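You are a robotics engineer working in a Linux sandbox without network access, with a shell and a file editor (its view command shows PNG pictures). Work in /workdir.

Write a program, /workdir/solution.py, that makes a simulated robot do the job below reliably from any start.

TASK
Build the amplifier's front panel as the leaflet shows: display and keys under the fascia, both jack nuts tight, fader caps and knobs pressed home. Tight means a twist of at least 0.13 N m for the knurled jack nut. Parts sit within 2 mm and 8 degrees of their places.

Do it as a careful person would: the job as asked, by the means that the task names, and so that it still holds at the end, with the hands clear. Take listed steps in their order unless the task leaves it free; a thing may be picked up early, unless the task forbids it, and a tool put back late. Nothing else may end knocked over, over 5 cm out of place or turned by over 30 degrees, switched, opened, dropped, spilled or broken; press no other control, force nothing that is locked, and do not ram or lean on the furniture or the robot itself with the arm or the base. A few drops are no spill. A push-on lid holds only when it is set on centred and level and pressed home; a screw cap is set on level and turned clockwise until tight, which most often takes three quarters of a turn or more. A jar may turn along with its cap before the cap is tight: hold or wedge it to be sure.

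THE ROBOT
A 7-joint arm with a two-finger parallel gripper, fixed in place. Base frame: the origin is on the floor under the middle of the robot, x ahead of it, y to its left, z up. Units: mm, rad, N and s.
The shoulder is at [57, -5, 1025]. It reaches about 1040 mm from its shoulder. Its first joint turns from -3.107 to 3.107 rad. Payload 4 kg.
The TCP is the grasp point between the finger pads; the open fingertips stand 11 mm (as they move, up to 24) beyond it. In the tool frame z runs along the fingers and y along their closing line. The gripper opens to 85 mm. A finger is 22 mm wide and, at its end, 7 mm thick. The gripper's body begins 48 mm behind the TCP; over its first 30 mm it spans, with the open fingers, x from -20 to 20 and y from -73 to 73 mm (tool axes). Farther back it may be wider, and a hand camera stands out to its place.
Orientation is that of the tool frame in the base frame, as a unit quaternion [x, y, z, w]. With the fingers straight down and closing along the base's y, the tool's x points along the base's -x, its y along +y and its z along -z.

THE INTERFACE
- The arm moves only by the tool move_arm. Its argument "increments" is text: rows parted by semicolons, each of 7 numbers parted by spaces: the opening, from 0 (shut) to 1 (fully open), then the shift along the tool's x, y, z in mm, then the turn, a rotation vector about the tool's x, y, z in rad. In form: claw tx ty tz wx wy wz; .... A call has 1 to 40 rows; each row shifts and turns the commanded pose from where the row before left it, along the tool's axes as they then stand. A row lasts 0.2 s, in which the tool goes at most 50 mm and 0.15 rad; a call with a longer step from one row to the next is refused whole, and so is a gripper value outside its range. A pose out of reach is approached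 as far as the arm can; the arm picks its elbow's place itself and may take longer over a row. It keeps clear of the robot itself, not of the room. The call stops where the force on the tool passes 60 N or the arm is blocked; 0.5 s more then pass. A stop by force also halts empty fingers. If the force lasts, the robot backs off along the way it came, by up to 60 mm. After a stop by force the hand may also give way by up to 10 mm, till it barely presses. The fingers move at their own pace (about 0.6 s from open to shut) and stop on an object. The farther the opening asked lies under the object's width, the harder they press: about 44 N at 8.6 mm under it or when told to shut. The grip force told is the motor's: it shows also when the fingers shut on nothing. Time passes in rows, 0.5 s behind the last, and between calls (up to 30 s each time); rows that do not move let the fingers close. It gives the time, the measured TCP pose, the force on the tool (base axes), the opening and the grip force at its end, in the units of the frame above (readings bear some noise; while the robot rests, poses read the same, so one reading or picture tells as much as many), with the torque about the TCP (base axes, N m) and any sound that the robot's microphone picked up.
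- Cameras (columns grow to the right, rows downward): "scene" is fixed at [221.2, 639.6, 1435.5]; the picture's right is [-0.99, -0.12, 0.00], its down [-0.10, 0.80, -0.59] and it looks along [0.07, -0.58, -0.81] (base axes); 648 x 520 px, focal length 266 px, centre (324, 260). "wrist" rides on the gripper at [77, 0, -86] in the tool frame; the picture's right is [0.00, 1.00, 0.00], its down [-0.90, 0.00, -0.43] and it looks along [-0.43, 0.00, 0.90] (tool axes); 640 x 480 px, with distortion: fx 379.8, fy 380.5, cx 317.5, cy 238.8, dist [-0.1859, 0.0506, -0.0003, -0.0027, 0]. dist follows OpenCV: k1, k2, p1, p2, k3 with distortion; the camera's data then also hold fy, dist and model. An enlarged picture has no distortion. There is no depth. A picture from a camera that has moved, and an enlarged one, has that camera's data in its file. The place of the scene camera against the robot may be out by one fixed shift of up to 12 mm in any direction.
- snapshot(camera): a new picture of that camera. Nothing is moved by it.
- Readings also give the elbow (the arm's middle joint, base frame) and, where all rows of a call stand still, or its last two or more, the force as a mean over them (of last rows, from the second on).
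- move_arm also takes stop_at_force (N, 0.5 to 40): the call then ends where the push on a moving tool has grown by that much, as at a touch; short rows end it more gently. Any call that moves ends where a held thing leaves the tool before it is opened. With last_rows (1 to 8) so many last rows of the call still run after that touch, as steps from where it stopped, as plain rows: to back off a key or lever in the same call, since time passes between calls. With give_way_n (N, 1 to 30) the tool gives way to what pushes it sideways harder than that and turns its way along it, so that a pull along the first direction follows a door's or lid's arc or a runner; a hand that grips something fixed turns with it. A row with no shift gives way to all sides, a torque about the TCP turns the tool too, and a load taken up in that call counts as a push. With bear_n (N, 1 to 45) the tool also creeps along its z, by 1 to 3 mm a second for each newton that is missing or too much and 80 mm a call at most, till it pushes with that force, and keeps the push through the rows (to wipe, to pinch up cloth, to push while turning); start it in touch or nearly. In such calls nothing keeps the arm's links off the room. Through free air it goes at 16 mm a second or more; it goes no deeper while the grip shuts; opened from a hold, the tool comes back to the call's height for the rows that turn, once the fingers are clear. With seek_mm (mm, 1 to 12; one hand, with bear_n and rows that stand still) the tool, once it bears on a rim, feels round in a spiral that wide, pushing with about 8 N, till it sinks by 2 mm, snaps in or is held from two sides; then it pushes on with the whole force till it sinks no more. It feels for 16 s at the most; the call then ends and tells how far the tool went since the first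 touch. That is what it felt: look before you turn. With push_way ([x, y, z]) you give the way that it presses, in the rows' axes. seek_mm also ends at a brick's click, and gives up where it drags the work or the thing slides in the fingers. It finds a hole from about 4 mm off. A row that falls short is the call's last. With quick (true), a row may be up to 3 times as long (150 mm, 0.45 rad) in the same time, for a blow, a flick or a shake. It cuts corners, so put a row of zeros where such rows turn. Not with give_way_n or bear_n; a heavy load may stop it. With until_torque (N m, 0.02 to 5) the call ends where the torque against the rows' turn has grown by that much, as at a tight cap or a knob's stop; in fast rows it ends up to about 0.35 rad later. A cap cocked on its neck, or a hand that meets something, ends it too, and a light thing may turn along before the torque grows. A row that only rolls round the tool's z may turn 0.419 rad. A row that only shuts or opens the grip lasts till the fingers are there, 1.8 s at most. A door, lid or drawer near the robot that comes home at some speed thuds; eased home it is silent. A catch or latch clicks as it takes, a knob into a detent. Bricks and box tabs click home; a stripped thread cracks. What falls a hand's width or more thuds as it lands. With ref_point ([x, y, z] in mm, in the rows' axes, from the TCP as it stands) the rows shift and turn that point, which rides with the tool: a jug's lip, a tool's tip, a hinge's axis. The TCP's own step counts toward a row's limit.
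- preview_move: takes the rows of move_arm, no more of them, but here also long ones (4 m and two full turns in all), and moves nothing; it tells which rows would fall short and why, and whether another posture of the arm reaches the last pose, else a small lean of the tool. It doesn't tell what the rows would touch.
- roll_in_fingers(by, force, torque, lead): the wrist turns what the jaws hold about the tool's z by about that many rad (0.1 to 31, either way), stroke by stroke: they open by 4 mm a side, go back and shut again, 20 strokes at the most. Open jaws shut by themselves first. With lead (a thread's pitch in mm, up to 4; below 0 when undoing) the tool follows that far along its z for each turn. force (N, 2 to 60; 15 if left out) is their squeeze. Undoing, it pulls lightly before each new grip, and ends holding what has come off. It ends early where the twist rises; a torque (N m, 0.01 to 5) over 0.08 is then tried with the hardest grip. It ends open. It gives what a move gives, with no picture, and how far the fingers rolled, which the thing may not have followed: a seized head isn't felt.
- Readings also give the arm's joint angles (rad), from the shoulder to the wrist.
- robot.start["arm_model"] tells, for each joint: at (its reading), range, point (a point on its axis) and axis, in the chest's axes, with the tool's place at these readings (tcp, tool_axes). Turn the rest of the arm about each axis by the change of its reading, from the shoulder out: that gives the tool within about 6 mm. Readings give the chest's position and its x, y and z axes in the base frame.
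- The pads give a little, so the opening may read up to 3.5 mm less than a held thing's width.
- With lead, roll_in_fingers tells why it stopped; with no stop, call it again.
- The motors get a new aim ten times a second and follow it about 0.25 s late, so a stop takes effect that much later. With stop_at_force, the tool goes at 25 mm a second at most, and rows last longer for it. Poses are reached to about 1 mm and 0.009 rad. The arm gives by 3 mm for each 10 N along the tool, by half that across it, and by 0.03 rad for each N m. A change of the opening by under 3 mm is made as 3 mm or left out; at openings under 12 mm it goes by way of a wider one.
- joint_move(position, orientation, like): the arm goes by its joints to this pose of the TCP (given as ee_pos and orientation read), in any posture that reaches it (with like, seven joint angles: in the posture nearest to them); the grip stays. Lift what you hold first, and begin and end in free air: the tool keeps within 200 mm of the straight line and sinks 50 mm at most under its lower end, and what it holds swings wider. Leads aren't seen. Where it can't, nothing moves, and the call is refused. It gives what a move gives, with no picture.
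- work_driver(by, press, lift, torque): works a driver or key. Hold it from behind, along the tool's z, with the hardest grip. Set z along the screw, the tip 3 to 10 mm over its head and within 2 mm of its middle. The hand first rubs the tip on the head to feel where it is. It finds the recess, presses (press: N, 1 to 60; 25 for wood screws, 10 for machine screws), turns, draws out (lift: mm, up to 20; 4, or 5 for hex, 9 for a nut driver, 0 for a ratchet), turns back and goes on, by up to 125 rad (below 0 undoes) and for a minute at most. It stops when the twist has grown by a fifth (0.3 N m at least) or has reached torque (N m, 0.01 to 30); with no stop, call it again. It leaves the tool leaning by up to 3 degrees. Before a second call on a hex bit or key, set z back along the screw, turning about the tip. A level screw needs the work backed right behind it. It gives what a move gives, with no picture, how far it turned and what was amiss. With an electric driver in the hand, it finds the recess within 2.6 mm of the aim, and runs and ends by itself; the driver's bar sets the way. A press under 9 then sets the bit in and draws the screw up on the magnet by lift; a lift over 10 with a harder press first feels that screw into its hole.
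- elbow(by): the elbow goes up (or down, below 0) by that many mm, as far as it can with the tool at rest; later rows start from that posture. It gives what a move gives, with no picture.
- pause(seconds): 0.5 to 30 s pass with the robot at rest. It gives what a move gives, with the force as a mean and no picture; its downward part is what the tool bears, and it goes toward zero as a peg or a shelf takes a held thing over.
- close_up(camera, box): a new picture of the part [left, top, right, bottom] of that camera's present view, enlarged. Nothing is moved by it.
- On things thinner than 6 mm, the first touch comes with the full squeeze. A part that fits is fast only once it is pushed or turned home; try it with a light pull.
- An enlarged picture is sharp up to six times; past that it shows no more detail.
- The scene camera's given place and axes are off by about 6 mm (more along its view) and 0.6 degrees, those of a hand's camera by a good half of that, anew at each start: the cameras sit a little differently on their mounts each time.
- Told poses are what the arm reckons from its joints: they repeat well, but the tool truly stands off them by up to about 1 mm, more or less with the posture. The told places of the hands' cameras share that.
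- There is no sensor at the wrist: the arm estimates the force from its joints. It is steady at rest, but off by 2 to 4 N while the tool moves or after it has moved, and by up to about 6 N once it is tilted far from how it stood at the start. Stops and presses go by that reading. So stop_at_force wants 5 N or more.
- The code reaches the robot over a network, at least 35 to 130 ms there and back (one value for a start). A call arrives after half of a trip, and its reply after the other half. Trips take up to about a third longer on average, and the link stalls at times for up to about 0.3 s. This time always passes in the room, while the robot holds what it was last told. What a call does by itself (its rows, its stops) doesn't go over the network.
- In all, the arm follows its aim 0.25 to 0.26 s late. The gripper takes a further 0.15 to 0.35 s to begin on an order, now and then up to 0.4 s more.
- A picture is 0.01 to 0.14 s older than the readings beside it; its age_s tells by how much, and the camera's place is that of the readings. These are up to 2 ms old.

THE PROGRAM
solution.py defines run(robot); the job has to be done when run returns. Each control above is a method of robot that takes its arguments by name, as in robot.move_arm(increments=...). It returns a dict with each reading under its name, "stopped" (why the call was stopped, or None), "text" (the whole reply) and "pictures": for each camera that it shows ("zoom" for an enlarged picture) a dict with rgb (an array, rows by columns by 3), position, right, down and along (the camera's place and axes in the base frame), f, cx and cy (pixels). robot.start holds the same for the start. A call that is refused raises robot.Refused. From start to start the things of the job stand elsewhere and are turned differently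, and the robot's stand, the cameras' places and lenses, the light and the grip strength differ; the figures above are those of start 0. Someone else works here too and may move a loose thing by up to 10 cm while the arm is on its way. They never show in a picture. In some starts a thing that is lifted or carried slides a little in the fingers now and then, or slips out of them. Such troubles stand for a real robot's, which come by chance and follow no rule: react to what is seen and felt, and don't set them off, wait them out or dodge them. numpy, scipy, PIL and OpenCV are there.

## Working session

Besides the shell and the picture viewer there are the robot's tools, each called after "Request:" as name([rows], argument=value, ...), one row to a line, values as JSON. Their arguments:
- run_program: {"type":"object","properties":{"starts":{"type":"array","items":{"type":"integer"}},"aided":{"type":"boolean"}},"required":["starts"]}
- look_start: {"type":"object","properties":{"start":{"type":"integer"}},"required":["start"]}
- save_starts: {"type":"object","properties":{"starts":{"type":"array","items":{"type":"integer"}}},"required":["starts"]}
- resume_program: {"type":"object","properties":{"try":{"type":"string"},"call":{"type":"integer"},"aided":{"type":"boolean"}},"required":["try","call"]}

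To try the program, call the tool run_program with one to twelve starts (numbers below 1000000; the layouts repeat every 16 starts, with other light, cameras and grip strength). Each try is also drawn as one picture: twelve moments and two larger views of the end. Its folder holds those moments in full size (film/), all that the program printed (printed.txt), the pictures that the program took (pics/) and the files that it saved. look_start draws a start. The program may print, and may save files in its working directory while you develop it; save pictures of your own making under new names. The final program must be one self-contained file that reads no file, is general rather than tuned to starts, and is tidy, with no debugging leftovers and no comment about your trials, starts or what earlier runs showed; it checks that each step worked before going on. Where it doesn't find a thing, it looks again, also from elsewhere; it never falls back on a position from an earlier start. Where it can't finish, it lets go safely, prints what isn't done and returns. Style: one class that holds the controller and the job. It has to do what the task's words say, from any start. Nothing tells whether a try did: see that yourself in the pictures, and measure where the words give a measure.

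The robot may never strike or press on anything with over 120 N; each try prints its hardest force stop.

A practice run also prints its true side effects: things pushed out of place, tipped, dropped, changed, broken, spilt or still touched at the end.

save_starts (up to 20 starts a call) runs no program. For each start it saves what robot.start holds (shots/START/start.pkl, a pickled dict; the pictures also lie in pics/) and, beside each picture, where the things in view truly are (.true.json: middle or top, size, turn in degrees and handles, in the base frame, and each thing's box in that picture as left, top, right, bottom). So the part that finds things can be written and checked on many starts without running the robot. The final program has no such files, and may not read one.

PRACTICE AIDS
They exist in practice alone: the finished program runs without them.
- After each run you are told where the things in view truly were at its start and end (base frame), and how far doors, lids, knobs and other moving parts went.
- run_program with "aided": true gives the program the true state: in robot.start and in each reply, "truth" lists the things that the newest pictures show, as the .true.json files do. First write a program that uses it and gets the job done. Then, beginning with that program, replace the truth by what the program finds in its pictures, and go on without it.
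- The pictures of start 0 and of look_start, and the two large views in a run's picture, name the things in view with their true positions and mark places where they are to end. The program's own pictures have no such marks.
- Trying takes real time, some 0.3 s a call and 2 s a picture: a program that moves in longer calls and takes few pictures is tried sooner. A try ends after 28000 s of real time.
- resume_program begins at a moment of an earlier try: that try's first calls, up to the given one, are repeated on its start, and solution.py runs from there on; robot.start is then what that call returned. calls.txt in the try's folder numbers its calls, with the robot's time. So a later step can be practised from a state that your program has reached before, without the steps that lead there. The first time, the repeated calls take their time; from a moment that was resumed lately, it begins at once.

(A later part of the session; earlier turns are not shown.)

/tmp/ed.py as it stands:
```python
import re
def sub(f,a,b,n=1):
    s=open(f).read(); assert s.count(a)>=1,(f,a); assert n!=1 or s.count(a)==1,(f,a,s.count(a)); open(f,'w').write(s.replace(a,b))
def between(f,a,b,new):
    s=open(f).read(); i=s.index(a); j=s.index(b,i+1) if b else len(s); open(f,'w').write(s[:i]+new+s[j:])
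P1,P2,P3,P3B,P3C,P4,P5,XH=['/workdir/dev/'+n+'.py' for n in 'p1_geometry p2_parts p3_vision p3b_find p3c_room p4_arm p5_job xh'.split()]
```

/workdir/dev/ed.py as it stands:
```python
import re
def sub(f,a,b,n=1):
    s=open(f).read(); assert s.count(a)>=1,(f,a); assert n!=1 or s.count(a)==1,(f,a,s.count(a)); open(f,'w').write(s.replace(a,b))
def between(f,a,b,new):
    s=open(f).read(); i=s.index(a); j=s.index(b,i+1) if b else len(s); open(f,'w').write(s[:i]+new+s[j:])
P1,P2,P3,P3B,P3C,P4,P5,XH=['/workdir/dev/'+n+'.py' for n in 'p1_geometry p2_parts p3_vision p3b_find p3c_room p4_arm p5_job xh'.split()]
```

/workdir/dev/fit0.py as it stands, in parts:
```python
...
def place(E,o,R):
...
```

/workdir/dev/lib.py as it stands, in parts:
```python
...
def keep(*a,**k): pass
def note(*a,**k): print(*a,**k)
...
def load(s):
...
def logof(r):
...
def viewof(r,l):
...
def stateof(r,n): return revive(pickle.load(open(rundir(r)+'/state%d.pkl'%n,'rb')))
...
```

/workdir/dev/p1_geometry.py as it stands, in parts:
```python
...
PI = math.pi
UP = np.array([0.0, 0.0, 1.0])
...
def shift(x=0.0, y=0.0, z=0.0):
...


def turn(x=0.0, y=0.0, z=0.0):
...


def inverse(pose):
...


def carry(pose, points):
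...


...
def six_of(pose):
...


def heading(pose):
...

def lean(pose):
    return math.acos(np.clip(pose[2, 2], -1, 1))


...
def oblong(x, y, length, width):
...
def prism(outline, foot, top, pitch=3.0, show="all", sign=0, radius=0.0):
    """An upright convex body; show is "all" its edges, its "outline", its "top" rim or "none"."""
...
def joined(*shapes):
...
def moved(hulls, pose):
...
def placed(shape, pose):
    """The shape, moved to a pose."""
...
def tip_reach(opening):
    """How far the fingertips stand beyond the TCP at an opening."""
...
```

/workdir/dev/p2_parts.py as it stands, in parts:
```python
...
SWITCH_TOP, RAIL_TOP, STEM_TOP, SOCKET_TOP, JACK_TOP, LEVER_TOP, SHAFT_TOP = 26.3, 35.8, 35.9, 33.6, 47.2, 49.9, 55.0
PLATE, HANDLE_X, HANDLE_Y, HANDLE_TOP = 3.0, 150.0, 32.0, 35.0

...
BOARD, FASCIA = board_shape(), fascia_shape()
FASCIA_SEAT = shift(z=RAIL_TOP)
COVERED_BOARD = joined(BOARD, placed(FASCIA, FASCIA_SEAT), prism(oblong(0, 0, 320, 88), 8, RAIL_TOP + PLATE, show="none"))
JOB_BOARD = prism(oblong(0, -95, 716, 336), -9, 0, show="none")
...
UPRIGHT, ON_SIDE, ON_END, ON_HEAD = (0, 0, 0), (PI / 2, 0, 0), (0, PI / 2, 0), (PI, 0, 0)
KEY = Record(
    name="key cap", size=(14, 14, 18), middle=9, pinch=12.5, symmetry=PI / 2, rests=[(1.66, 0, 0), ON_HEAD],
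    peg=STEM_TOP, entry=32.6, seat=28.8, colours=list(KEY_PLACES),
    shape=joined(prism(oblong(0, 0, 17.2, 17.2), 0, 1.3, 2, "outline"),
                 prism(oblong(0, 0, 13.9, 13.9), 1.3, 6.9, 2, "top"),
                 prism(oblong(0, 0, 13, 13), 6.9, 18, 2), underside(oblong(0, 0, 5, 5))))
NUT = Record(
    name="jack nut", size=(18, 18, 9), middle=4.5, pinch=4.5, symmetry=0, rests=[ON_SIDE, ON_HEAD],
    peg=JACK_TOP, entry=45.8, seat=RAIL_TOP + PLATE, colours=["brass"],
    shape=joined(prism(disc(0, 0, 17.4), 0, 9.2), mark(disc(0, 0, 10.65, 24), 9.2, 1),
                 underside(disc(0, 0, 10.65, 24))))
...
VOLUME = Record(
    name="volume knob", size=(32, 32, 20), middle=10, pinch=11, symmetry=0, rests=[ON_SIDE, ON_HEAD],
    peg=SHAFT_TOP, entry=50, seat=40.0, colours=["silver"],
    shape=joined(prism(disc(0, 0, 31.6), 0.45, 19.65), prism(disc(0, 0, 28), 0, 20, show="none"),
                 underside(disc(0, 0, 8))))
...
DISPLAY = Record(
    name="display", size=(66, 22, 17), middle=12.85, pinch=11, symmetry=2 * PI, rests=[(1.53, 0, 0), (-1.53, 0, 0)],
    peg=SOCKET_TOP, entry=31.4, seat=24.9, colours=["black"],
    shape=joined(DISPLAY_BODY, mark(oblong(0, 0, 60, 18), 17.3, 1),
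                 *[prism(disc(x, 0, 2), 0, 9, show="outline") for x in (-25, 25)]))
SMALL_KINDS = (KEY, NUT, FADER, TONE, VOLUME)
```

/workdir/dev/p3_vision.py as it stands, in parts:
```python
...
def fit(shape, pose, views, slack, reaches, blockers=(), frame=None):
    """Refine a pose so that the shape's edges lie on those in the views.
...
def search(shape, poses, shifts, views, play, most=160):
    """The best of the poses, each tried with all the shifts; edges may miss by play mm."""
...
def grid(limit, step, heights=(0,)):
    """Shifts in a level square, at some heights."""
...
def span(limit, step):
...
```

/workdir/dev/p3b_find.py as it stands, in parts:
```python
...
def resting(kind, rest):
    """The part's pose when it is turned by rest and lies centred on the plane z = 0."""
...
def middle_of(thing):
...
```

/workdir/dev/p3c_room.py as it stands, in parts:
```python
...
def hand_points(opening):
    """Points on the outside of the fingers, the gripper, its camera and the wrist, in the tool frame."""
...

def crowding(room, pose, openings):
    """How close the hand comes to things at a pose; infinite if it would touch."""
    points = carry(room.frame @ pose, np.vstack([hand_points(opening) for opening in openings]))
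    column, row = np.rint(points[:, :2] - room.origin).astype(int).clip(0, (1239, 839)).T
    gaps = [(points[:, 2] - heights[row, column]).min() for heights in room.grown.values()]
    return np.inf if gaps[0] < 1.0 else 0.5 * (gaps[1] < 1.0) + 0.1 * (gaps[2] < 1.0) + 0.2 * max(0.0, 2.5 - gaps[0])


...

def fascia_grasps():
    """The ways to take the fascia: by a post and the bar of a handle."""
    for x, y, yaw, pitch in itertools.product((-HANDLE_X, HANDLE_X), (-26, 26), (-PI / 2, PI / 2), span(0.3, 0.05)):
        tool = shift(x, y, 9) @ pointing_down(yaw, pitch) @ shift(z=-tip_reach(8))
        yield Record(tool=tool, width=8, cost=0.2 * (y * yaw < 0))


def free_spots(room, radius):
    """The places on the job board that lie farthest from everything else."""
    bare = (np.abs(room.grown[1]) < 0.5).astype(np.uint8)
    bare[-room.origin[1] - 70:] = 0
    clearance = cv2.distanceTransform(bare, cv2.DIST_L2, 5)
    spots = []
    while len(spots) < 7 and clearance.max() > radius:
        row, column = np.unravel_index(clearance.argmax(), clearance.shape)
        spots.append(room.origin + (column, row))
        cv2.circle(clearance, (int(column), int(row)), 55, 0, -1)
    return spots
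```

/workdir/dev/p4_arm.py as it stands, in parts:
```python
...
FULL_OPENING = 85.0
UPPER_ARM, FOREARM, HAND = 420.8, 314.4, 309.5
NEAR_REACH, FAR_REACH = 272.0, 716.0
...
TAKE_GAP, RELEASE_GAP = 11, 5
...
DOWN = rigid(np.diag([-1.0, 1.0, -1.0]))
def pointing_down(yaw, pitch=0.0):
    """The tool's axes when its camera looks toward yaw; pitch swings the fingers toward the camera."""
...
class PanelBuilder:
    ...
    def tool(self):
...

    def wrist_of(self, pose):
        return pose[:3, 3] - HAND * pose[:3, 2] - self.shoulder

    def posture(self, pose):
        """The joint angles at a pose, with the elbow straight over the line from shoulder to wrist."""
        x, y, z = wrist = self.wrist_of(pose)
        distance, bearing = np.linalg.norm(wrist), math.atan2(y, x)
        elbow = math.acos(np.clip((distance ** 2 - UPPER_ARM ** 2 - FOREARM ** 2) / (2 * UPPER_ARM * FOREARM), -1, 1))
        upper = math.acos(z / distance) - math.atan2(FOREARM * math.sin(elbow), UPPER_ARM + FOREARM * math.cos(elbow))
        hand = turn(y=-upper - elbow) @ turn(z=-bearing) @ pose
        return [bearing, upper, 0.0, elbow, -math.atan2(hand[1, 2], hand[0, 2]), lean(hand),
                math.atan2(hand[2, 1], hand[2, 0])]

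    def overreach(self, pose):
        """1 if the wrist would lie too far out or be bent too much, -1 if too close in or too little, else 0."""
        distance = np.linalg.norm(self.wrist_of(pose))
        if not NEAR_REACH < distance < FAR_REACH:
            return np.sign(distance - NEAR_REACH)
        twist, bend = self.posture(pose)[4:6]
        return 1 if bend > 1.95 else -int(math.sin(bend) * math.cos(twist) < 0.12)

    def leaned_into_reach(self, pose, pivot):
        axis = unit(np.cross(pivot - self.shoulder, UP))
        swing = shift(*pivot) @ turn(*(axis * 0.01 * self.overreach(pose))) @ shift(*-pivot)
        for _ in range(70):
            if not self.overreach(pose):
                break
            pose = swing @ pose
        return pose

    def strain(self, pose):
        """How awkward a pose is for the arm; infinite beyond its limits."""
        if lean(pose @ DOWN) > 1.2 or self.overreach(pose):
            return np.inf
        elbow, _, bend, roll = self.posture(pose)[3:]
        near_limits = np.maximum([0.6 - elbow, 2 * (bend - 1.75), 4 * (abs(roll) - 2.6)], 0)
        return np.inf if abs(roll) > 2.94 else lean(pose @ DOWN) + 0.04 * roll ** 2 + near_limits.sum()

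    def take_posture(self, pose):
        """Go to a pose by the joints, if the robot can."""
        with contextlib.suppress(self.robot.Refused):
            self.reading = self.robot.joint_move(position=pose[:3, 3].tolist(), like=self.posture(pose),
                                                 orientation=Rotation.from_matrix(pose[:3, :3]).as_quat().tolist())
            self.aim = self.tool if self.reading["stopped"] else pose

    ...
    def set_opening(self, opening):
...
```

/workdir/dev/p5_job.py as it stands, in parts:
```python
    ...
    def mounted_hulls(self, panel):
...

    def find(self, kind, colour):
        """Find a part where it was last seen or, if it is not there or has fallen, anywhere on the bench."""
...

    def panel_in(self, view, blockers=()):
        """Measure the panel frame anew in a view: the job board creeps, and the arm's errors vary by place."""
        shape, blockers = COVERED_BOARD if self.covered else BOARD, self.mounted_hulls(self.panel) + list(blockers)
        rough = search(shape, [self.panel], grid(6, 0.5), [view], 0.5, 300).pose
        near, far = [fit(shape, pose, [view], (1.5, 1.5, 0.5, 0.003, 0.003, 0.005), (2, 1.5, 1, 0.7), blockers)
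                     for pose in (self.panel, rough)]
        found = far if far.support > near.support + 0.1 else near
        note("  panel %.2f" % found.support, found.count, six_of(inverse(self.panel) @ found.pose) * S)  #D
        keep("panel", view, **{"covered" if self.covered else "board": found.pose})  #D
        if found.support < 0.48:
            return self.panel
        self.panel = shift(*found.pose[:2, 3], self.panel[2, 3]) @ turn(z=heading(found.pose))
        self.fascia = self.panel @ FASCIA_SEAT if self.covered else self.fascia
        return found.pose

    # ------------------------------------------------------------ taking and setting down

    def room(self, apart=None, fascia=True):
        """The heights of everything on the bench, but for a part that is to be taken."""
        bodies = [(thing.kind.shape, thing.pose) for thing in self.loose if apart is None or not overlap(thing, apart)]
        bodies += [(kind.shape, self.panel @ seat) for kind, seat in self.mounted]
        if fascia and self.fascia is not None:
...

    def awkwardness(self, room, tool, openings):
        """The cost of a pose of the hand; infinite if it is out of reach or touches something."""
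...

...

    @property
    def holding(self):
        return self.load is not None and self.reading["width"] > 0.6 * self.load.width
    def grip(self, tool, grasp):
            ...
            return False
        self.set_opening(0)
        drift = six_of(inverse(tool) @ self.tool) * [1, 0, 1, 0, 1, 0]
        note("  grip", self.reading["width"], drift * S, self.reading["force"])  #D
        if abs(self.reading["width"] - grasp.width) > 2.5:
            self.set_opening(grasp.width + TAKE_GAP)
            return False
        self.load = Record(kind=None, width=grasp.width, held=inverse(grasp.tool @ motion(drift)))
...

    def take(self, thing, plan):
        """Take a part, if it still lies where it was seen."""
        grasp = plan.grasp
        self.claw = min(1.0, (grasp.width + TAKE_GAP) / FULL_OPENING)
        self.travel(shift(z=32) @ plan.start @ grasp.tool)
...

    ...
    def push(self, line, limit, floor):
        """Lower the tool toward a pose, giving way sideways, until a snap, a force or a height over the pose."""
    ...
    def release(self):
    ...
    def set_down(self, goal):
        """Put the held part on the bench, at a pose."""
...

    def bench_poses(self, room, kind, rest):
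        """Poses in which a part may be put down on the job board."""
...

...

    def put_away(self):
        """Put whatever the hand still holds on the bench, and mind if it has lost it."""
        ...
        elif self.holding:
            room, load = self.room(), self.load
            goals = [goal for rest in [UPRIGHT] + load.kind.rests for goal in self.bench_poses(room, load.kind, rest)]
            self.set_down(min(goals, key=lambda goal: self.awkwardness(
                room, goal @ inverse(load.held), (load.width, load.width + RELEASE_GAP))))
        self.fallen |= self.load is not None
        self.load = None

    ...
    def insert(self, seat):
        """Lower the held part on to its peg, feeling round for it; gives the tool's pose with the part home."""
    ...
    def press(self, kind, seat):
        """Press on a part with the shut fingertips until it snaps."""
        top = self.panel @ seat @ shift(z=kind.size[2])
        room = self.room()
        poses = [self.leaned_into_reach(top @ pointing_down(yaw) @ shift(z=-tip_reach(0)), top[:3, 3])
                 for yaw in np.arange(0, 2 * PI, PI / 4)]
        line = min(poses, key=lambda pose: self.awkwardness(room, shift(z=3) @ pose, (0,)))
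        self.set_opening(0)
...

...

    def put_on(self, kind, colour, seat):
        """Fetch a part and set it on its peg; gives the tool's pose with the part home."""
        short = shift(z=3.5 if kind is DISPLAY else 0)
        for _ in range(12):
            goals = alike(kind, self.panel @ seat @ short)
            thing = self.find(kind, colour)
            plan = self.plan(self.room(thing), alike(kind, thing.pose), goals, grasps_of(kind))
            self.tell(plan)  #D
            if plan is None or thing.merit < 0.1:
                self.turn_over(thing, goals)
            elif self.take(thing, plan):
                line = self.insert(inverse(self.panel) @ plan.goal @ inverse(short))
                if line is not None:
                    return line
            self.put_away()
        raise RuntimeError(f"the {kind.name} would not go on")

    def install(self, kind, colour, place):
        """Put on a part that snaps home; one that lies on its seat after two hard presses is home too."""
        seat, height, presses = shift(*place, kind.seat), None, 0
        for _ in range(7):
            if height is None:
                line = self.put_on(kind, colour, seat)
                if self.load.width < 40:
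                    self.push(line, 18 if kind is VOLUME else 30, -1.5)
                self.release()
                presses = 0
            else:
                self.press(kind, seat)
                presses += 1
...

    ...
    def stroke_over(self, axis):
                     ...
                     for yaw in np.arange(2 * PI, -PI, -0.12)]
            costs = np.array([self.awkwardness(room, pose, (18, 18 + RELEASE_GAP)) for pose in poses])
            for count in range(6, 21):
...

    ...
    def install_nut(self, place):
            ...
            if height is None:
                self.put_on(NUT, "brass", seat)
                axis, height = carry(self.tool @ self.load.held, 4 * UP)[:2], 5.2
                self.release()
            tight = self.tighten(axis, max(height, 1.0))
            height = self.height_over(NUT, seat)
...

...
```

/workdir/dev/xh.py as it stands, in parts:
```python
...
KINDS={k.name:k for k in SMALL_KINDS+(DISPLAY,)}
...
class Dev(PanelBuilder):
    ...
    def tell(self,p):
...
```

View /tmp/a.png

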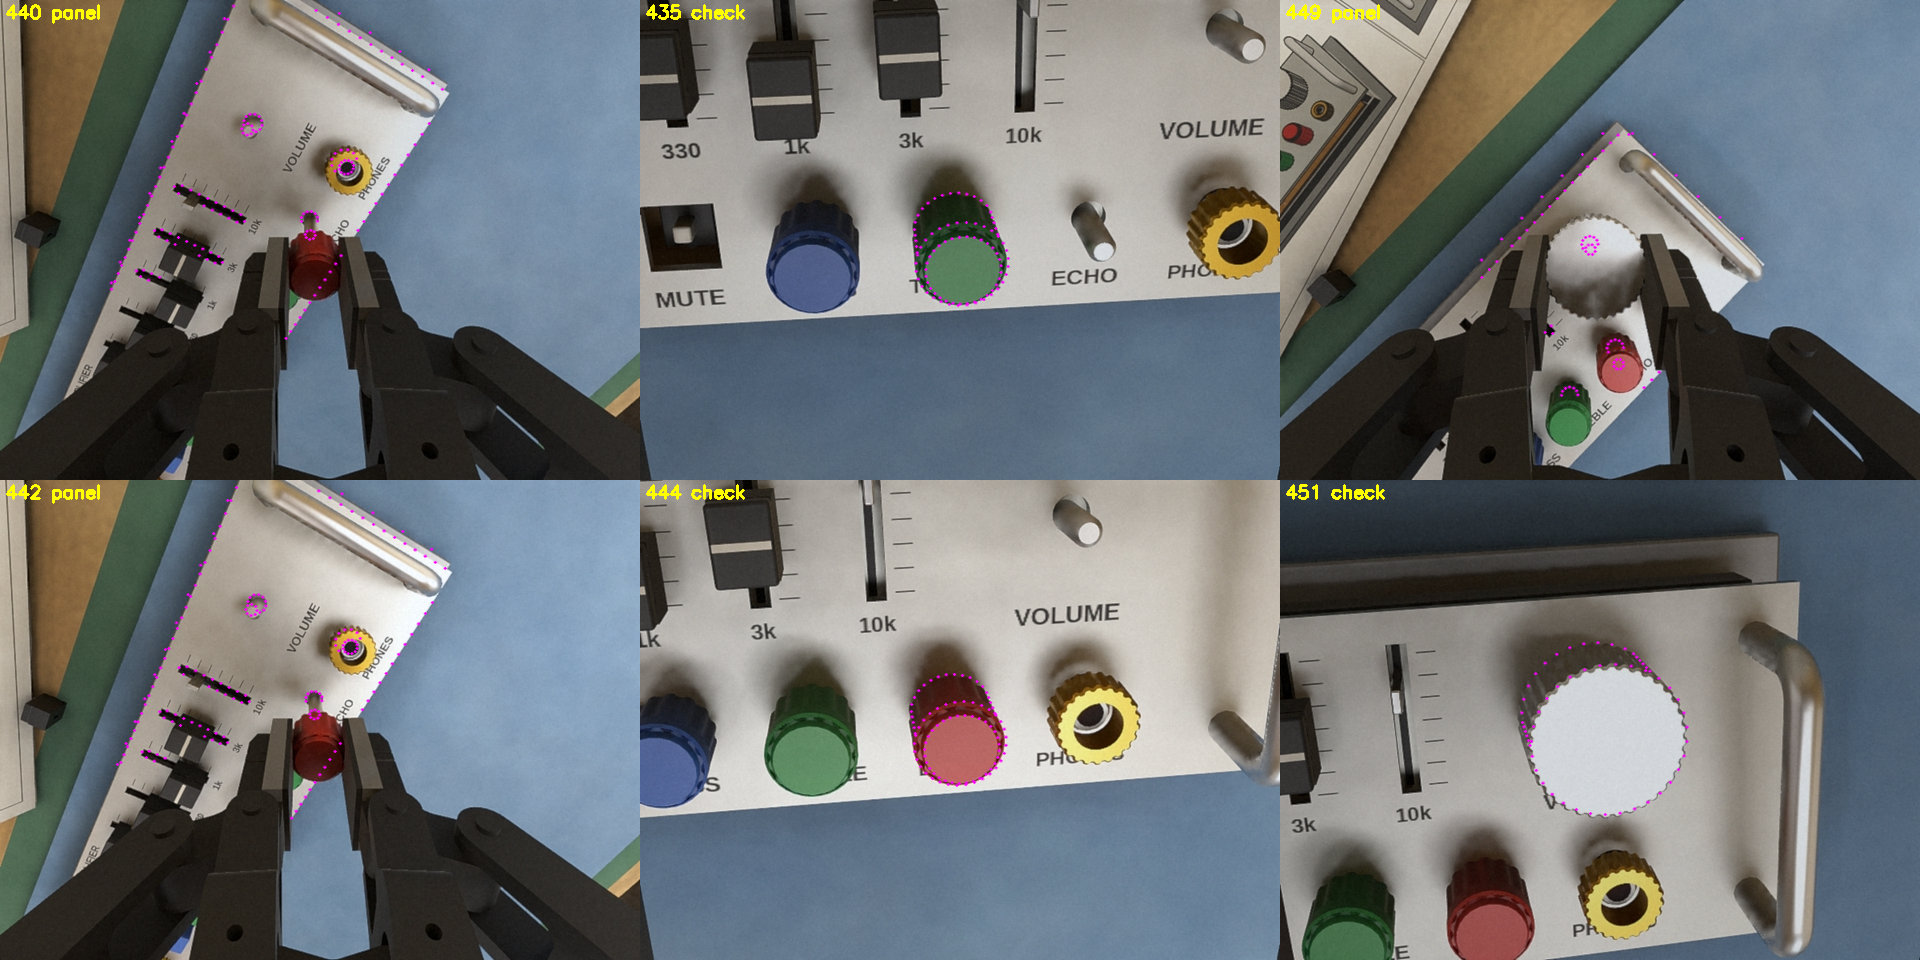

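```bash
cd /workdir; cat > dev/t50.py <<'E'
exec(open('/workdir/dev/lib.py').read())
import sys
COVER=prism(oblong(0, 0, 320, 88), 8, RAIL_TOP + PLATE, show="none")
for r in sys.argv[1:]:
    L=logof(r); st={}
    for n in range(7,18):
        try: st[n]=stateof(r,n)
        except Exception: pass
    print('##',r); A=[];B=[]
    for i,l in enumerate(L):
        if l['tag']=='panel' and 'covered' in l and L[i-1]['tag']=='held':
            n=max(k for k,s in st.items() if s.calls<l['view']['call']); b=st[n]; v=viewof(r,l); P=l['covered']
            h=L[i-1]; bl=moved(KINDS[h['kind']].shape.hulls,h['pose'])+moved(COVERED_BOARD.hulls[len(BOARD.hulls):],P)
            f=fit(BOARD,P,[v],(0.7,0.7,0,0,0,0),(1.5,1,.7),bl+b.mounted_hulls(P))
            sh=joined(BOARD,*[placed(k.shape,s) for k,s in b.mounted])
            g=fit(sh,P,[v],(0.7,0.7,0,0,0,0),(1.5,1,.7),bl)
            A.append('%d:%.1f,%.1f/%d'%(n,*six_of(inverse(P)@f.pose)[:2],f.count)); B.append('%d:%.1f,%.1f/%d'%(n,*six_of(inverse(P)@g.pose)[:2],g.count))
    print(' '.join(A)); print(' '.join(B))
E
python dev/t50.py 028_start52 028_start1059 028_start1016 028_start1034 028_start1014 028_start1061 030_start1107 030_start1116 030_start1119; sed -n '/^== 14/,/^== 17/p' runs/028_start52/notes.txt | grep -E "push|==|held|plan" | awk -F'|' '{print $1,"...",$(NF-1),$NF}' | cut -c1-150
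```

```text
## 028_start52
7:-0.2,-0.2/9 8:-0.4,-0.6/22 9:-0.1,-0.6/22 10:-0.3,-0.5/28 11:-0.1,-0.4/19 12:-0.2,-0.5/20 13:-0.4,-0.5/27 14:-0.4,-0.5/24 15:-0.2,-0.3/6 15:-0.2,-0.3/7 16:0.0,-0.5/19 16:0.0,-0.8/18 17:-0.0,-0.3/5
7:-0.3,-0.6/212 8:-0.4,-0.6/49 9:-0.3,-0.7/219 10:-0.2,-0.7/174 11:-0.4,-0.7/161 12:-0.6,-0.6/233 13:-0.7,-0.6/183 14:-0.6,-0.7/505 15:-0.6,-0.7/294 15:-0.6,-0.7/305 16:-0.6,-0.6/232 16:-0.6,-0.7/233 17:-1.1,-1.2/150
## 028_start1059
7:-0.2,-0.2/11 8:-0.2,-0.4/16 9:-0.0,-0.3/16 10:-0.3,-0.1/24 11:-0.2,-0.1/31 12:-0.3,-0.1/32 13:-0.3,-0.1/22 14:-0.1,-0.6/19 15:-0.2,-0.0/20 16:0.0,0.0/8 16:-0.1,0.0/4 17:-0.1,-0.1/8
7:-0.6,-0.3/236 8:-0.4,-0.5/28 9:-0.5,-0.3/207 10:-0.3,-0.3/112 11:-0.3,-0.2/99 12:-0.5,-0.2/243 13:-0.4,-0.1/157 14:-0.8,-0.5/466 15:-0.7,-0.2/233 16:-0.8,-0.6/189 16:-0.7,-0.6/191 17:0.0,-0.9/99
## 028_start1016
7:-0.2,-0.2/10 8:-0.2,0.2/20 9:-0.1,0.1/17 10:-0.2,0.3/21 11:-0.2,0.3/25 12:-0.2,0.3/26 13:-0.2,0.3/25 14:-0.3,0.2/28 15:-0.1,-0.2/20 16:-0.0,-0.3/19 17:0.0,-0.0/5
7:-0.5,0.4/218 8:-0.3,0.2/35 9:-0.2,0.4/238 10:-0.1,0.3/118 11:-0.2,0.4/83 12:-0.3,0.3/217 13:-0.5,0.4/162 14:-0.4,0.3/540 15:-0.5,0.4/326 16:-0.5,0.4/222 17:-0.5,0.3/160
## 028_start1034
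7:0.2,0.2/9 8:0.2,0.2/27 9:0.0,0.4/20 10:0.3,0.3/14 11:0.5,0.3/17 12:0.5,0.2/24 13:0.4,0.4/22 14:0.4,0.3/28 15:0.4,0.0/19 16:0.0,0.0/19 17:0.1,0.1/14
7:0.7,0.5/232 8:0.2,0.2/31 9:0.8,0.4/199 10:0.7,0.4/96 11:0.6,0.3/89 12:0.3,0.4/188 13:0.4,0.4/140 14:0.6,0.3/522 15:0.4,0.3/322 16:0.4,0.3/212 17:0.1,-0.1/89
## 028_start1014
7:-0.1,-0.1/9 8:-0.1,-0.4/17 9:-0.0,-0.3/20 10:-0.1,-0.2/22 11:-0.1,-0.3/28 12:-0.2,-0.2/32 13:-0.1,-0.3/26 14:-0.3,-0.3/36 15:-0.2,-0.4/20 15:-0.1,-0.4/24 16:-0.1,-0.4/11 17:0.0,-0.2/6
7:-0.4,-0.4/224 8:-0.0,-0.4/19 9:-0.4,-0.4/213 10:-0.2,-0.3/85 11:-0.2,-0.4/83 12:-0.2,-0.3/165 13:-0.5,-0.3/118 14:-0.5,-0.5/508 15:-0.7,-0.5/291 15:-0.7,-0.4/278 16:-0.5,-0.5/189 17:-0.4,-0.4/121
## 028_start1061
7:-0.1,-0.3/19 8:-0.1,-0.2/19 9:0.1,0.0/20 10:0.2,-0.1/20 11:0.1,-0.2/24 12:0.1,-0.2/30 13:0.2,-0.1/24 14:0.0,-0.0/30 15:0.2,-0.2/26 16:0.0,-0.3/14 16:-0.1,-0.3/12 17:-0.2,-0.1/10
7:-0.0,-0.4/246 8:-0.0,-0.0/33 9:0.3,0.3/183 10:0.4,0.3/109 11:0.4,0.1/81 12:-0.1,0.0/193 13:-0.0,0.1/152 14:0.2,-0.1/469 15:0.0,-0.1/323 16:0.1,-0.3/234 16:0.0,-0.2/232 17:-0.4,-0.8/124
## 030_start1107
7:-0.0,-0.4/6 8:-0.2,-0.6/18 8:-0.0,-0.4/8 9:-0.1,-0.7/16 10:-0.2,-0.4/17 11:-0.2,-0.4/24 12:-0.0,0.1/16 14:0.0,0.0/0 15:-0.2,-0.6/26 16:-0.3,-0.6/18 16:-0.2,-0.5/16 17:-0.0,-0.1/5
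7:-0.4,-0.7/111 8:-0.2,-0.6/18 8:-0.0,-0.4/8 9:-0.1,-0.6/56 10:-0.1,-0.6/37 11:-0.3,-0.7/68 12:-0.1,-0.9/224 14:-0.6,-0.4/241 15:-0.5,-0.8/171 16:-0.5,-0.8/92 16:-0.6,-0.8/96 17:-0.1,-0.4/59
## 030_start1116
7:-0.2,-0.1/9 8:-0.1,-0.5/22 9:-0.0,-0.3/22 10:-0.3,-0.3/19 11:-0.3,-0.3/23 12:-0.4,-0.4/27 13:-0.2,-0.3/23 14:0.0,0.0/0 15:-0.1,-0.1/9 15:-0.2,-0.4/14 16:-0.0,-0.1/4 16:-0.1,-0.2/7 17:0.0,-0.3/7
7:-0.6,-0.2/143 8:-0.1,-0.5/22 9:-0.5,-0.2/115 10:-0.4,-0.4/62 11:-0.4,-0.3/69 12:-0.7,-0.3/196 13:-0.6,-0.3/138 14:-0.7,-0.1/289 15:-0.7,-0.5/315 15:-0.7,-0.5/318 16:-0.7,-0.5/220 16:-0.7,-0.5/216 17:-0.7,-0.4/153
## 030_start1119
7:0.2,-0.3/10 13:0.4,0.2/31 14:0.5,0.2/23 14:0.6,0.0/33 15:0.2,-0.2/15 16:0.6,0.2/20 17:-0.1,0.0/12
7:0.7,-0.3/210 13:0.5,-0.4/76 14:0.5,-0.0/179 14:0.5,-0.3/250 15:0.3,-0.1/199 16:0.3,0.0/84 17:-0.2,-0.6/161
== 14 blue tone knob call 631 log 119 t 1008.8 cpu 41 ... == 14 blue tone knob call 631 log 119 t 1008.8 cpu 41 == 14 blue tone knob call 631 log 119 
  plan 0.59 18 lean 0.09 0.09 roll 0.13 -0.16 tip [-0.35  0.    6.51] to [ 26. -22.  40.] ...   plan 0.59 18 lean 0.09 0.09 roll 0.13 -0.16 tip [-0.35
  held 0.72/58 0.72/58 0.72/61 [-0.09  0.35 -0.03  0.88  0.86 -0.08] ...   held 0.72/58 0.72/58 0.72/61 [-0.09  0.35 -0.03  0.88  0.86 -0.08]   held 0
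  push -1.1,-0.4,17.9 F0,0,0  ...  0.1,0.3,14.1 F-1,-3,8   -0.2,-0.3,7.0 F-0,-2,1
  push -0.2,-0.3,7.0 F-0,-2,1  ...  -0.3,-0.9,1.2 F-2,-6,15   -0.5,-0.8,0.5 F-1,-6,17!
== 15 green tone knob call 667 log 126 t 1049.6 cpu 42 ... == 15 green tone knob call 667 log 126 t 1049.6 cpu 42 == 15 green tone knob call 667 log 1
  plan 0.99 18 lean 0.17 0.17 roll -0.04 -0.75 tip [-0.69  0.    6.55] to [ 56. -22.  40.] ...   plan 0.99 18 lean 0.17 0.17 roll -0.04 -0.75 tip [-0.
  held 0.76/62 0.76/62 0.59/51 [-0.39  0.32 -0.63  0.4   1.53  0.1 ] ...   held 0.76/62 0.76/62 0.59/51 [-0.39  0.32 -0.63  0.4   1.53  0.1 ]   held 0
  push 0.1,0.3,17.0 F0,0,0  ...  0.2,-0.1,13.9 F-0,-4,7   0.2,-0.1,13.9 F-1,-5,10
  held 0.80/65 0.80/65 0.75/62 [ 0.02  0.05 -0.06 -1.06 -0.84 -0.02] ...   held 0.80/65 0.80/65 0.75/62 [ 0.02  0.05 -0.06 -1.06 -0.84 -0.02]   held 0
  push -0.2,-0.0,17.9 F0,0,0  ...  -0.7,-0.4,12.6 F-1,-2,5   -0.7,-0.4,12.5 F-2,-4,9
  push -0.2,-0.2,17.0 F0,0,0  ...  0.3,0.6,14.4 F-1,-1,5   0.2,0.5,14.4 F-2,-2,9
  push -0.1,-0.1,17.8 F0,0,0  ...  0.1,0.2,14.3 F0,0,5   0.1,0.2,14.3 F-1,-2,10
  push 0.2,-0.0,17.0 F0,0,0  ...  -0.0,-0.9,10.0 F1,-0,4   0.5,-0.6,7.8 F-0,-2,4
  push 0.5,-0.6,7.8 F-0,-2,4  ...  0.2,-0.8,1.3 F-0,-6,24   0.2,-1.1,0.2 F-2,-7,28!
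== 16 red tone knob call 735 log 135 t 1126.9 cpu 44 ... == 16 red tone knob call 735 log 135 t 1126.9 cpu 44 == 16 red tone knob call 735 log 135 t 1
  plan 0.32 18 lean 0.00 0.00 roll -0.05 -0.59 tip [0.  0.  6.5] to [ 86. -22.  40.] ...   plan 0.32 18 lean 0.00 0.00 roll -0.05 -0.59 tip [0.  0.  6
  held 0.72/58 0.72/58 0.54/42 [-0.1   0.29  0.02  0.88  0.13 -0.09] ...   held 0.72/58 0.72/58 0.54/42 [-0.1   0.29  0.02  0.88  0.13 -0.09]   held 0
  push -0.6,-0.2,17.6 F0,0,0  ...  0.0,0.1,14.2 F-2,-2,5   0.0,0.1,14.2 F-2,-4,9
  held 0.71/57 0.71/57 0.78/62 [-0.05  0.03  0.07 -0.06 -0.7  -0.11] ...   held 0.71/57 0.71/57 0.78/62 [-0.05  0.03  0.07 -0.06 -0.7  -0.11]   held 0
  push 0.3,-0.1,17.1 F0,0,0  ...  0.1,-0.2,13.8 F1,-0,6   0.1,-0.2,13.8 F0,-2,9
  push -0.2,-0.3,17.2 F0,0,0  ...  -0.0,0.2,14.4 F1,2,6   -0.0,0.2,14.4 F0,-0,11
  push 0.0,-0.4,17.0 F0,0,0  ...  0.5,-0.6,14.3 F0,-3,6   0.5,-0.6,14.3 F-1,-4,10
  push -0.1,0.6,16.9 F0,0,0  ...  -0.0,-0.6,8.3 F2,0,-1   0.1,-0.6,7.7 F2,-1,1
  push 0.1,-0.6,7.7 F2,-1,1  ...  0.0,-0.8,1.3 F-1,-6,22   -0.1,-1.2,0.4 F-1,-6,26!
== 17 volume knob call 809 log 144 t 1205.2 cpu 46 ... == 17 volume knob call 809 log 144 t 1205.2 cpu 46 == 17 volume knob call 809 log 144 t 1205.2 
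```

```bash
cd /workdir; cat > /tmp/e.py <<'E'
exec(open('/workdir/dev/ed.py').read())
sub(P1,"    return math.acos(np.clip(pose[2, 2], -1, 1))","    return np.arccos(np.clip(pose[..., 2, 2], -1, 1))")
# arm: one pose or many
between(P4,"    def wrist_of(self, pose):","    def leaned_into_reach",'''    def wrist_of(self, pose):
        return pose[..., :3, 3] - HAND * pose[..., :3, 2] - self.shoulder

    def posture(self, pose):
        """The joint angles at one pose or several, with the elbow straight over the line from shoulder to wrist."""
        x, y, z = wrist = self.wrist_of(pose).T
        distance, bearing = np.linalg.norm(wrist, axis=0), np.arctan2(y, x)
        elbow = np.arccos(np.clip((distance ** 2 - UPPER_ARM ** 2 - FOREARM ** 2) / (2 * UPPER_ARM * FOREARM), -1, 1))
        upper = np.arccos(z / distance) - np.arctan2(FOREARM * np.sin(elbow), UPPER_ARM + FOREARM * np.cos(elbow))
        hand = Rotation.from_euler("zy", -np.transpose([bearing, upper + elbow])).as_matrix() @ pose[..., :3, :3]
        return [bearing, upper, 0.0, elbow, -np.arctan2(hand[..., 1, 2], hand[..., 0, 2]), lean(hand),
                np.arctan2(hand[..., 2, 1], hand[..., 2, 0])]

    def overreach(self, pose):
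        """1 if the wrist would lie too far out or be bent too much, -1 if too close in or too little, else 0."""
        distance = np.linalg.norm(self.wrist_of(pose), axis=-1)
        twist, bend = self.posture(pose)[4:6]
        return np.select([distance > FAR_REACH, distance < NEAR_REACH, bend > 1.95, np.sin(bend) * np.cos(twist) < 0.12],
                         [1, -1, 1, -1])

''')
between(P4,"    def strain(self, pose):","    def take_posture",'''    def strain(self, pose):
        """How awkward one pose or several are for the arm; infinite beyond its limits."""
        elbow, _, bend, roll = self.posture(pose)[3:]
        near_limits = np.maximum([0.6 - elbow, 2 * (bend - 1.75), 4 * (abs(roll) - 2.6)], 0).sum(0)
        beyond = (lean(pose @ DOWN) > 1.2) | (self.overreach(pose) != 0) | (abs(roll) > 2.94)
        return np.where(beyond, np.inf, lean(pose @ DOWN) + 0.04 * roll ** 2 + near_limits)

''')
between(P3C,"def crowding(room, pose, openings):","def fascia_grasps",'''def crowding(room, poses, openings):
    """How close the hand comes to things at each of the poses; infinite where it would touch."""
    points = np.vstack([hand_points(opening) for opening in openings])
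    x, y, z = np.moveaxis((room.frame @ poses)[:, :3] @ np.c_[points, np.ones(len(points))].T, 1, 0)
    column, row = [np.rint(value - start).astype(int).clip(0, end) for value, start, end in zip((x, y), room.origin, (1239, 839))]
    gaps = [(z - heights[row, column]).min(1) for heights in room.grown.values()]
    costs = 0.5 * (gaps[1] < 1.0) + 0.1 * (gaps[2] < 1.0) + 0.2 * np.maximum(0.0, 2.5 - gaps[0])
    return np.where(gaps[0] < 1.0, np.inf, costs)


def alike(kind, pose, step=PI / 12):
    """All the poses in which the part looks the same; those of a round one, a step apart."""
    return np.array([pose @ turn(z=angle) for angle in np.arange(0, 2 * PI - 0.01, kind.symmetry or step)])


def over_brim(tip):
    """How far the pads reach over a key cap's brim, with the fingertips at a pose in the cap's frame."""
    across, _, beyond = carry(inverse(tip), [(x, 0, 1.3) for x in span(8.6, 2.15)]).T
    return np.min([11 - abs(across), -beyond, 0.7 * (8.5 - abs(across) - beyond)], 0).max()


def grasps_of(kind):
    """The ways to take a part, as poses of the tool in the part's frame: by its sides, or a small one by its ends."""
    closings = [(kind.size[1], turn()), (kind.size[0], turn(z=PI / 2)), (kind.size[1], turn(z=PI)),
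                (kind.size[0], turn(z=-PI / 2))][:max(1, round(kind.symmetry / (PI / 2)))]
    if kind is not DISPLAY:
        closings += [(kind.size[2], turn(x=side * PI / 2)) for side in (-1, 1)]
    grasps = []
    for body, closing in closings:
        for pitch, y in itertools.product(np.radians(range(-180, 180, 5)), span(5, 5) if body > 40 else [0]):
            axes = closing @ pointing_down(0, pitch)
            pinch = shift(0, y, kind.middle - (kind.pinch - kind.middle) * axes[2, 2]) @ axes
            for aside, depth in itertools.product(span(9, 3), (4, 2, 0)):
                tip = pinch @ shift(aside, 0, depth)
                brim = over_brim(tip) if kind is KEY and not lean(closing) else -np.inf
                width = KEY_BRIM if brim > 0 else body
                cost = 0.02 * (4 - depth) ** 2 + 0.1 * (abs(aside) + abs(y)) + 0.005 * body + lean(closing) + (brim > 0)
                if not -1.5 < brim < 3:
                    grasps.append(Record(tool=tip @ shift(z=-tip_reach(width)), width=width, cost=cost))
    return grasps


''')
between(P3C,"def fascia_grasps","def free_spots",'''def fascia_grasps():
    """The ways to take the fascia: by a post and the bar of a handle."""
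    ways = itertools.product((-HANDLE_X, HANDLE_X), (-26, 26), (-PI / 2, PI / 2), span(0.3, 0.05))
    return [Record(tool=shift(x, y, 9) @ pointing_down(yaw, pitch) @ shift(z=-tip_reach(8)), width=8, cost=0.2 * (y * yaw < 0))
            for x, y, yaw, pitch in ways]


''')
sub(P2,"PLATE, HANDLE_X,","KEY_BRIM = 17.2\nPLATE, HANDLE_X,")
sub(P2,"oblong(0, 0, 17.2, 17.2)","oblong(0, 0, KEY_BRIM, KEY_BRIM)")
sub(P2,'''COVERED_BOARD = joined(BOARD, placed(FASCIA, FASCIA_SEAT), prism(oblong(0, 0, 320, 88), 8, RAIL_TOP + PLATE, show="none"))''',
'''COVER = joined(placed(FASCIA, FASCIA_SEAT), prism(oblong(0, 0, 320, 88), 8, RAIL_TOP + PLATE, show="none"))
COVERED_BOARD = joined(BOARD, COVER)''')
sub(P2,"entry=45.8,","entry=46.6,")
sub(P2,'''    name="display", size=(66, 22, 17), middle=12.85, pinch=11, symmetry=2 * PI, rests=[(1.53, 0, 0), (-1.53, 0, 0)],
    peg=''','''    name="display", size=(66, 22, 17), middle=12.85, pinch=11, symmetry=2 * PI,
    rests=[(1.53, 0, 0), (-1.53, 0, 0), ON_HEAD], peg=''')
sub(P2,"SMALL_KINDS = ","ON_PINS = [(0.68, 0, 0), (-0.68, 0, 0)]\nSMALL_KINDS = ")

between(P5,"    def panel_in(self","    # ------------------------------------------------------------ taking",'''    def panel_in(self, view, blockers=()):
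        """Measure the panel frame anew in a view: the job board creeps, and the arm's errors vary by place."""
        shape, hulls = COVERED_BOARD if self.covered else BOARD, [*self.mounted_hulls(self.panel), *blockers]
        rough = search(shape, [self.panel], grid(6, 0.5), [view], 0.5, 300).pose
        near, far = [fit(shape, pose, [view], (1.5, 1.5, 0.5, 0.003, 0.003, 0.005), (2, 1.5, 1, 0.7), hulls)
                     for pose in (self.panel, rough)]
        found = far if far.support > near.support + 0.1 else near
        note("  panel %.2f" % found.support, found.count, six_of(inverse(self.panel) @ found.pose) * S)  #D
        keep("panel", view, **{"covered" if self.covered else "board": found.pose})  #D
        if found.support < 0.48:
            return self.panel
        if self.covered:
            # The fascia has play, so the controls and what sits on them have the last word.
            controls = joined(BOARD, *[placed(kind.shape, seat) for kind, seat in self.mounted])
            found = fit(controls, found.pose, [view], (0.4, 0.4, 0, 0, 0, 0), (1.5, 1, 0.7),
                        [*moved(COVER.hulls, found.pose), *blockers])
        self.panel = shift(*found.pose[:2, 3], self.panel[2, 3]) @ turn(z=heading(found.pose))
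        self.fascia = self.panel @ FASCIA_SEAT if self.covered else self.fascia
        return found.pose

''')
between(P5,"    def awkwardness(self","    @property\n    def holding",'''    def awkwardness(self, room, tools, openings):
        """The costs of poses of the hand; infinite where it is out of reach or touches something."""
        tools = np.array(tools)
        slants = np.abs(tools[..., 2, 1])
        costs = np.where((slants < 0.4) & (lean(tools) > PI / 2), 2 * slants, np.inf)
        for cost in (self.strain, lambda poses: crowding(room, poses, openings)):
            possible = costs < np.inf
            if possible.any():
                costs[possible] += cost(tools[possible])
        return costs

    def cheapest(self, room, poses, grasp, gap):
        """The least cost of a grasp at any of a thing's poses, and that pose."""
        costs = self.awkwardness(room, poses @ grasp.tool, (grasp.width, grasp.width + gap))
        return costs.min(), poses[costs.argmin()]

    def plan(self, room, starts, goals, grasps):
        """The best grasp that takes a thing from one of the starts to one of the goals, if any."""
        fingers = np.array([grasp.tool[:3, 2] for grasp in grasps])
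        first, last = [np.arccos((-fingers @ np.array(poses)[:, 2, :3].T).max(1).clip(-1, 1)) for poses in (starts, goals)]
        bounds = first + 2 * last + [grasp.cost for grasp in grasps]
        best = Record(cost=np.inf)
        for index in np.argsort(bounds):
            if bounds[index] > min(best.cost, 5):
                break
            grasp = grasps[index]
            taking, start = self.cheapest(room, starts, grasp, TAKE_GAP)
            if taking < np.inf:
                leaving, goal = self.cheapest(room, goals, grasp, RELEASE_GAP)
                if grasp.cost + taking + 2 * leaving < best.cost:
                    best = Record(cost=grasp.cost + taking + 2 * leaving, grasp=grasp, gap=TAKE_GAP, start=start, goal=goal)
        return best if best.cost < np.inf else None

    def bench_poses(self, room, kind, rests):
        """Poses in which a part may be put down on the job board: by rest, by place, and by those that look alike."""
        places = [self.panel @ shift(*spot) @ turn(z=yaw) for spot in free_spots(room, max(22, kind.size[0] / 2))
                  for yaw in np.arange(0, 2 * PI, PI / 6)]
        return np.array([np.array(places)[:, None] @ alike(kind, resting(kind, rest), PI / 2) for rest in rests])

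    def plan_stopover(self, room, thing, goals):
        """The first leg of the cheapest way to a goal on which a part is laid down once or more, at last face up."""
        kind, grasps = thing.kind, grasps_of(thing.kind)
        face_up = ON_PINS if kind is DISPLAY else [UPRIGHT]
        stops = self.bench_poses(room, kind, face_up + kind.rests)
        at_stops = np.stack([self.awkwardness(room, stops @ grasp.tool, (grasp.width, grasp.width + TAKE_GAP))
                             for grasp in grasps], -1)
        legs = np.array([1 + grasp.cost for grasp in grasps])
        onward = np.array([2 * self.cheapest(room, goals, grasp, RELEASE_GAP)[0] for grasp in grasps])
        to_go = np.full(stops.shape[:2], np.inf)
        for rests in (len(face_up), None, None, None):
            to_go[:rests] = np.minimum(to_go, (at_stops + legs + onward).min((2, 3)))[:rests]
            ways = (2 * at_stops + to_go[..., None, None]).reshape(-1, len(grasps))
            onward = ways.min(0)
        starts, best = alike(kind, thing.pose), Record(cost=np.inf)
        for index, gap in itertools.product(np.argsort(legs + onward), (TAKE_GAP, RELEASE_GAP)):
            cost = legs[index] + onward[index] + (gap < TAKE_GAP)
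            if cost < best.cost:
                taking, start = self.cheapest(room, starts, grasps[index], gap)
                if cost + taking < best.cost:
                    best = Record(cost=cost + taking, grasp=grasps[index], gap=gap, start=start,
                                  goal=stops.reshape(-1, 4, 4)[ways[:, index].argmin()])
        if best.cost == np.inf:
            raise RuntimeError(f"the {kind.name} lies where the hand cannot take it")
        return best

''')
between(P5,"    def bench_poses(self, room, kind, rest):","    def put_away",'')
between(P5,"            room, load = self.room(), self.load\n","        self.fallen |=",'''            room, load = self.room(), self.load
            goals = self.bench_poses(room, load.kind, [UPRIGHT] + load.kind.rests).reshape(-1, 4, 4)
            costs = self.awkwardness(room, goals @ inverse(load.held), (load.width, load.width + RELEASE_GAP))
            self.set_down(goals[costs.argmin()])
''')
sub(P5,"        line = min(poses, key=lambda pose: self.awkwardness(room, shift(z=3) @ pose, (0,)))","        line = poses[self.awkwardness(self.room(), shift(z=3) @ poses, (0,)).argmin()]")
sub(P5,"shift(z=kind.size[2])\n        room = self.room()\n","shift(z=kind.size[2])\n")
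sub(P5,"np.array([self.awkwardness(room, pose, (18, 18 + RELEASE_GAP)) for pose in poses])","self.awkwardness(room, poses, (18, 18 + RELEASE_GAP))")
sub(P5,"(grasp.width + TAKE_GAP) / FULL_OPENING)","(grasp.width + plan.gap) / FULL_OPENING)")
sub(P5,'''        self.set_opening(0)
        drift =''','''        opening = self.claw * FULL_OPENING
        self.set_opening(0)
        drift =''')
sub(P5,"            self.set_opening(grasp.width + TAKE_GAP)\n","            self.set_opening(opening)\n")
between(P5,"    def put_on(self","    def install(self",'''    def put_on(self, kind, colour, seat):
        """Fetch a part, turning it over where needed, and leave it on its peg; gives its pose there."""
        short = shift(z=3.5 if kind is DISPLAY else 0)
        for _ in range(12):
            thing = self.find(kind, colour, seat)
            *miss, height = carry(inverse(self.panel @ seat), middle_of(thing))
            if math.hypot(*miss) < 2 and height - kind.middle < kind.entry - kind.seat and lean(thing.pose) < 0.15:
                return thing.pose
            room, goals = self.room(thing), alike(kind, self.panel @ seat @ short)
            face_up = thing.merit > 0.1 if kind is DISPLAY else lean(thing.pose) < 0.3
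            plan = self.plan(room, alike(kind, thing.pose), goals, grasps_of(kind)) if face_up else None
            self.tell(plan)  #D
            if plan is None:
                plan = self.plan_stopover(room, thing, goals)
                self.tell(plan)  #D
                if self.take(thing, plan):
                    self.set_down(plan.goal)
            elif self.take(thing, plan):
                line = self.insert(inverse(self.panel) @ plan.goal @ inverse(short))
                if line is not None:
                    if kind is not NUT and self.load.width < 40:
                        self.push(line, 18 if kind is VOLUME else 30, -1.5)
                    pose = self.tool @ self.load.held
                    self.release()
                    return pose
            self.put_away()
        raise RuntimeError(f"the {kind.name} would not go on")

''')
sub(P5,'''                line = self.put_on(kind, colour, seat)
                if self.load.width < 40:
                    self.push(line, 18 if kind is VOLUME else 30, -1.5)
                self.release()
                presses = 0
''','''                self.snapped, presses = False, 0
                self.put_on(kind, colour, seat)
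''')
sub(P5,'''                self.put_on(NUT, "brass", seat)
                axis, height = carry(self.tool @ self.load.held, 4 * UP)[:2], 5.2
                self.release()
''','''                axis, height = carry(self.put_on(NUT, "brass", seat), 4 * UP)[:2], 5.2
''')
sub(P5,"    def find(self, kind, colour):","    def find(self, kind, colour, seat):")
E
python /tmp/e.py
cat > dev/t51.py <<'E'
# regression: same plans as before for the ordinary parts
exec(open('/workdir/dev/lib.py').read())
old={}; exec(''.join(open(f).read() for f in sorted(glob.glob('/workdir/bak/v2/p[0-9]*_*.py'))),old)
b=stateof('028_start52',1); o=old['PanelBuilder'].__new__(old['PanelBuilder']); vars(o).update(vars(b))
rng=np.random.default_rng(0); P=np.array([b.panel@shift(*rng.uniform(-300,300,2),rng.uniform(0,100))@turn(*rng.normal(0,.5,3))@pointing_down(rng.uniform(0,7)) for _ in range(2000)])
room=b.room(); t=time.time(); A=np.array([o.awkwardness(room,p,(14,25)) for p in P]); t1=time.time(); B=b.awkwardness(room,P,(14,25)); print(t1-t,time.time()-t1,np.isfinite(A).sum(),np.allclose(A,B))
print(b.posture(P[0]),o.posture(P[0]),b.overreach(P[0]),b.strain(P[0]),len(hand_points(14)))
for k in SMALL_KINDS+(DISPLAY,):
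    t=time.time(); G=grasps_of(k); print(k.name,len(G),time.time()-t)
E
python dev/t51.py
```

```text
0.08830928802490234 0.05607032775878906 274 True
[np.float64(0.31706164745510385), np.float64(0.8805332003506952), 0.0, np.float64(1.566115258581174), np.float64(0.3997425248421343), np.float64(0.549621061063544), np.float64(-0.18067815366107728)] [0.31706164745510385, 0.8805332003506953, 0.0, 1.566115258581174, 0.3997425248421343, 0.5496210610635436, -0.18067815366107737] 0 0.27385345310748566 1229
key cap 4328 0.08857917785644531
jack nut 4536 0.04966163635253906
fader cap 6048 0.06673455238342285
tone knob 4536 0.04922628402709961
volume knob 4536 0.048067569732666016
display 12096 0.1229257583618164
```

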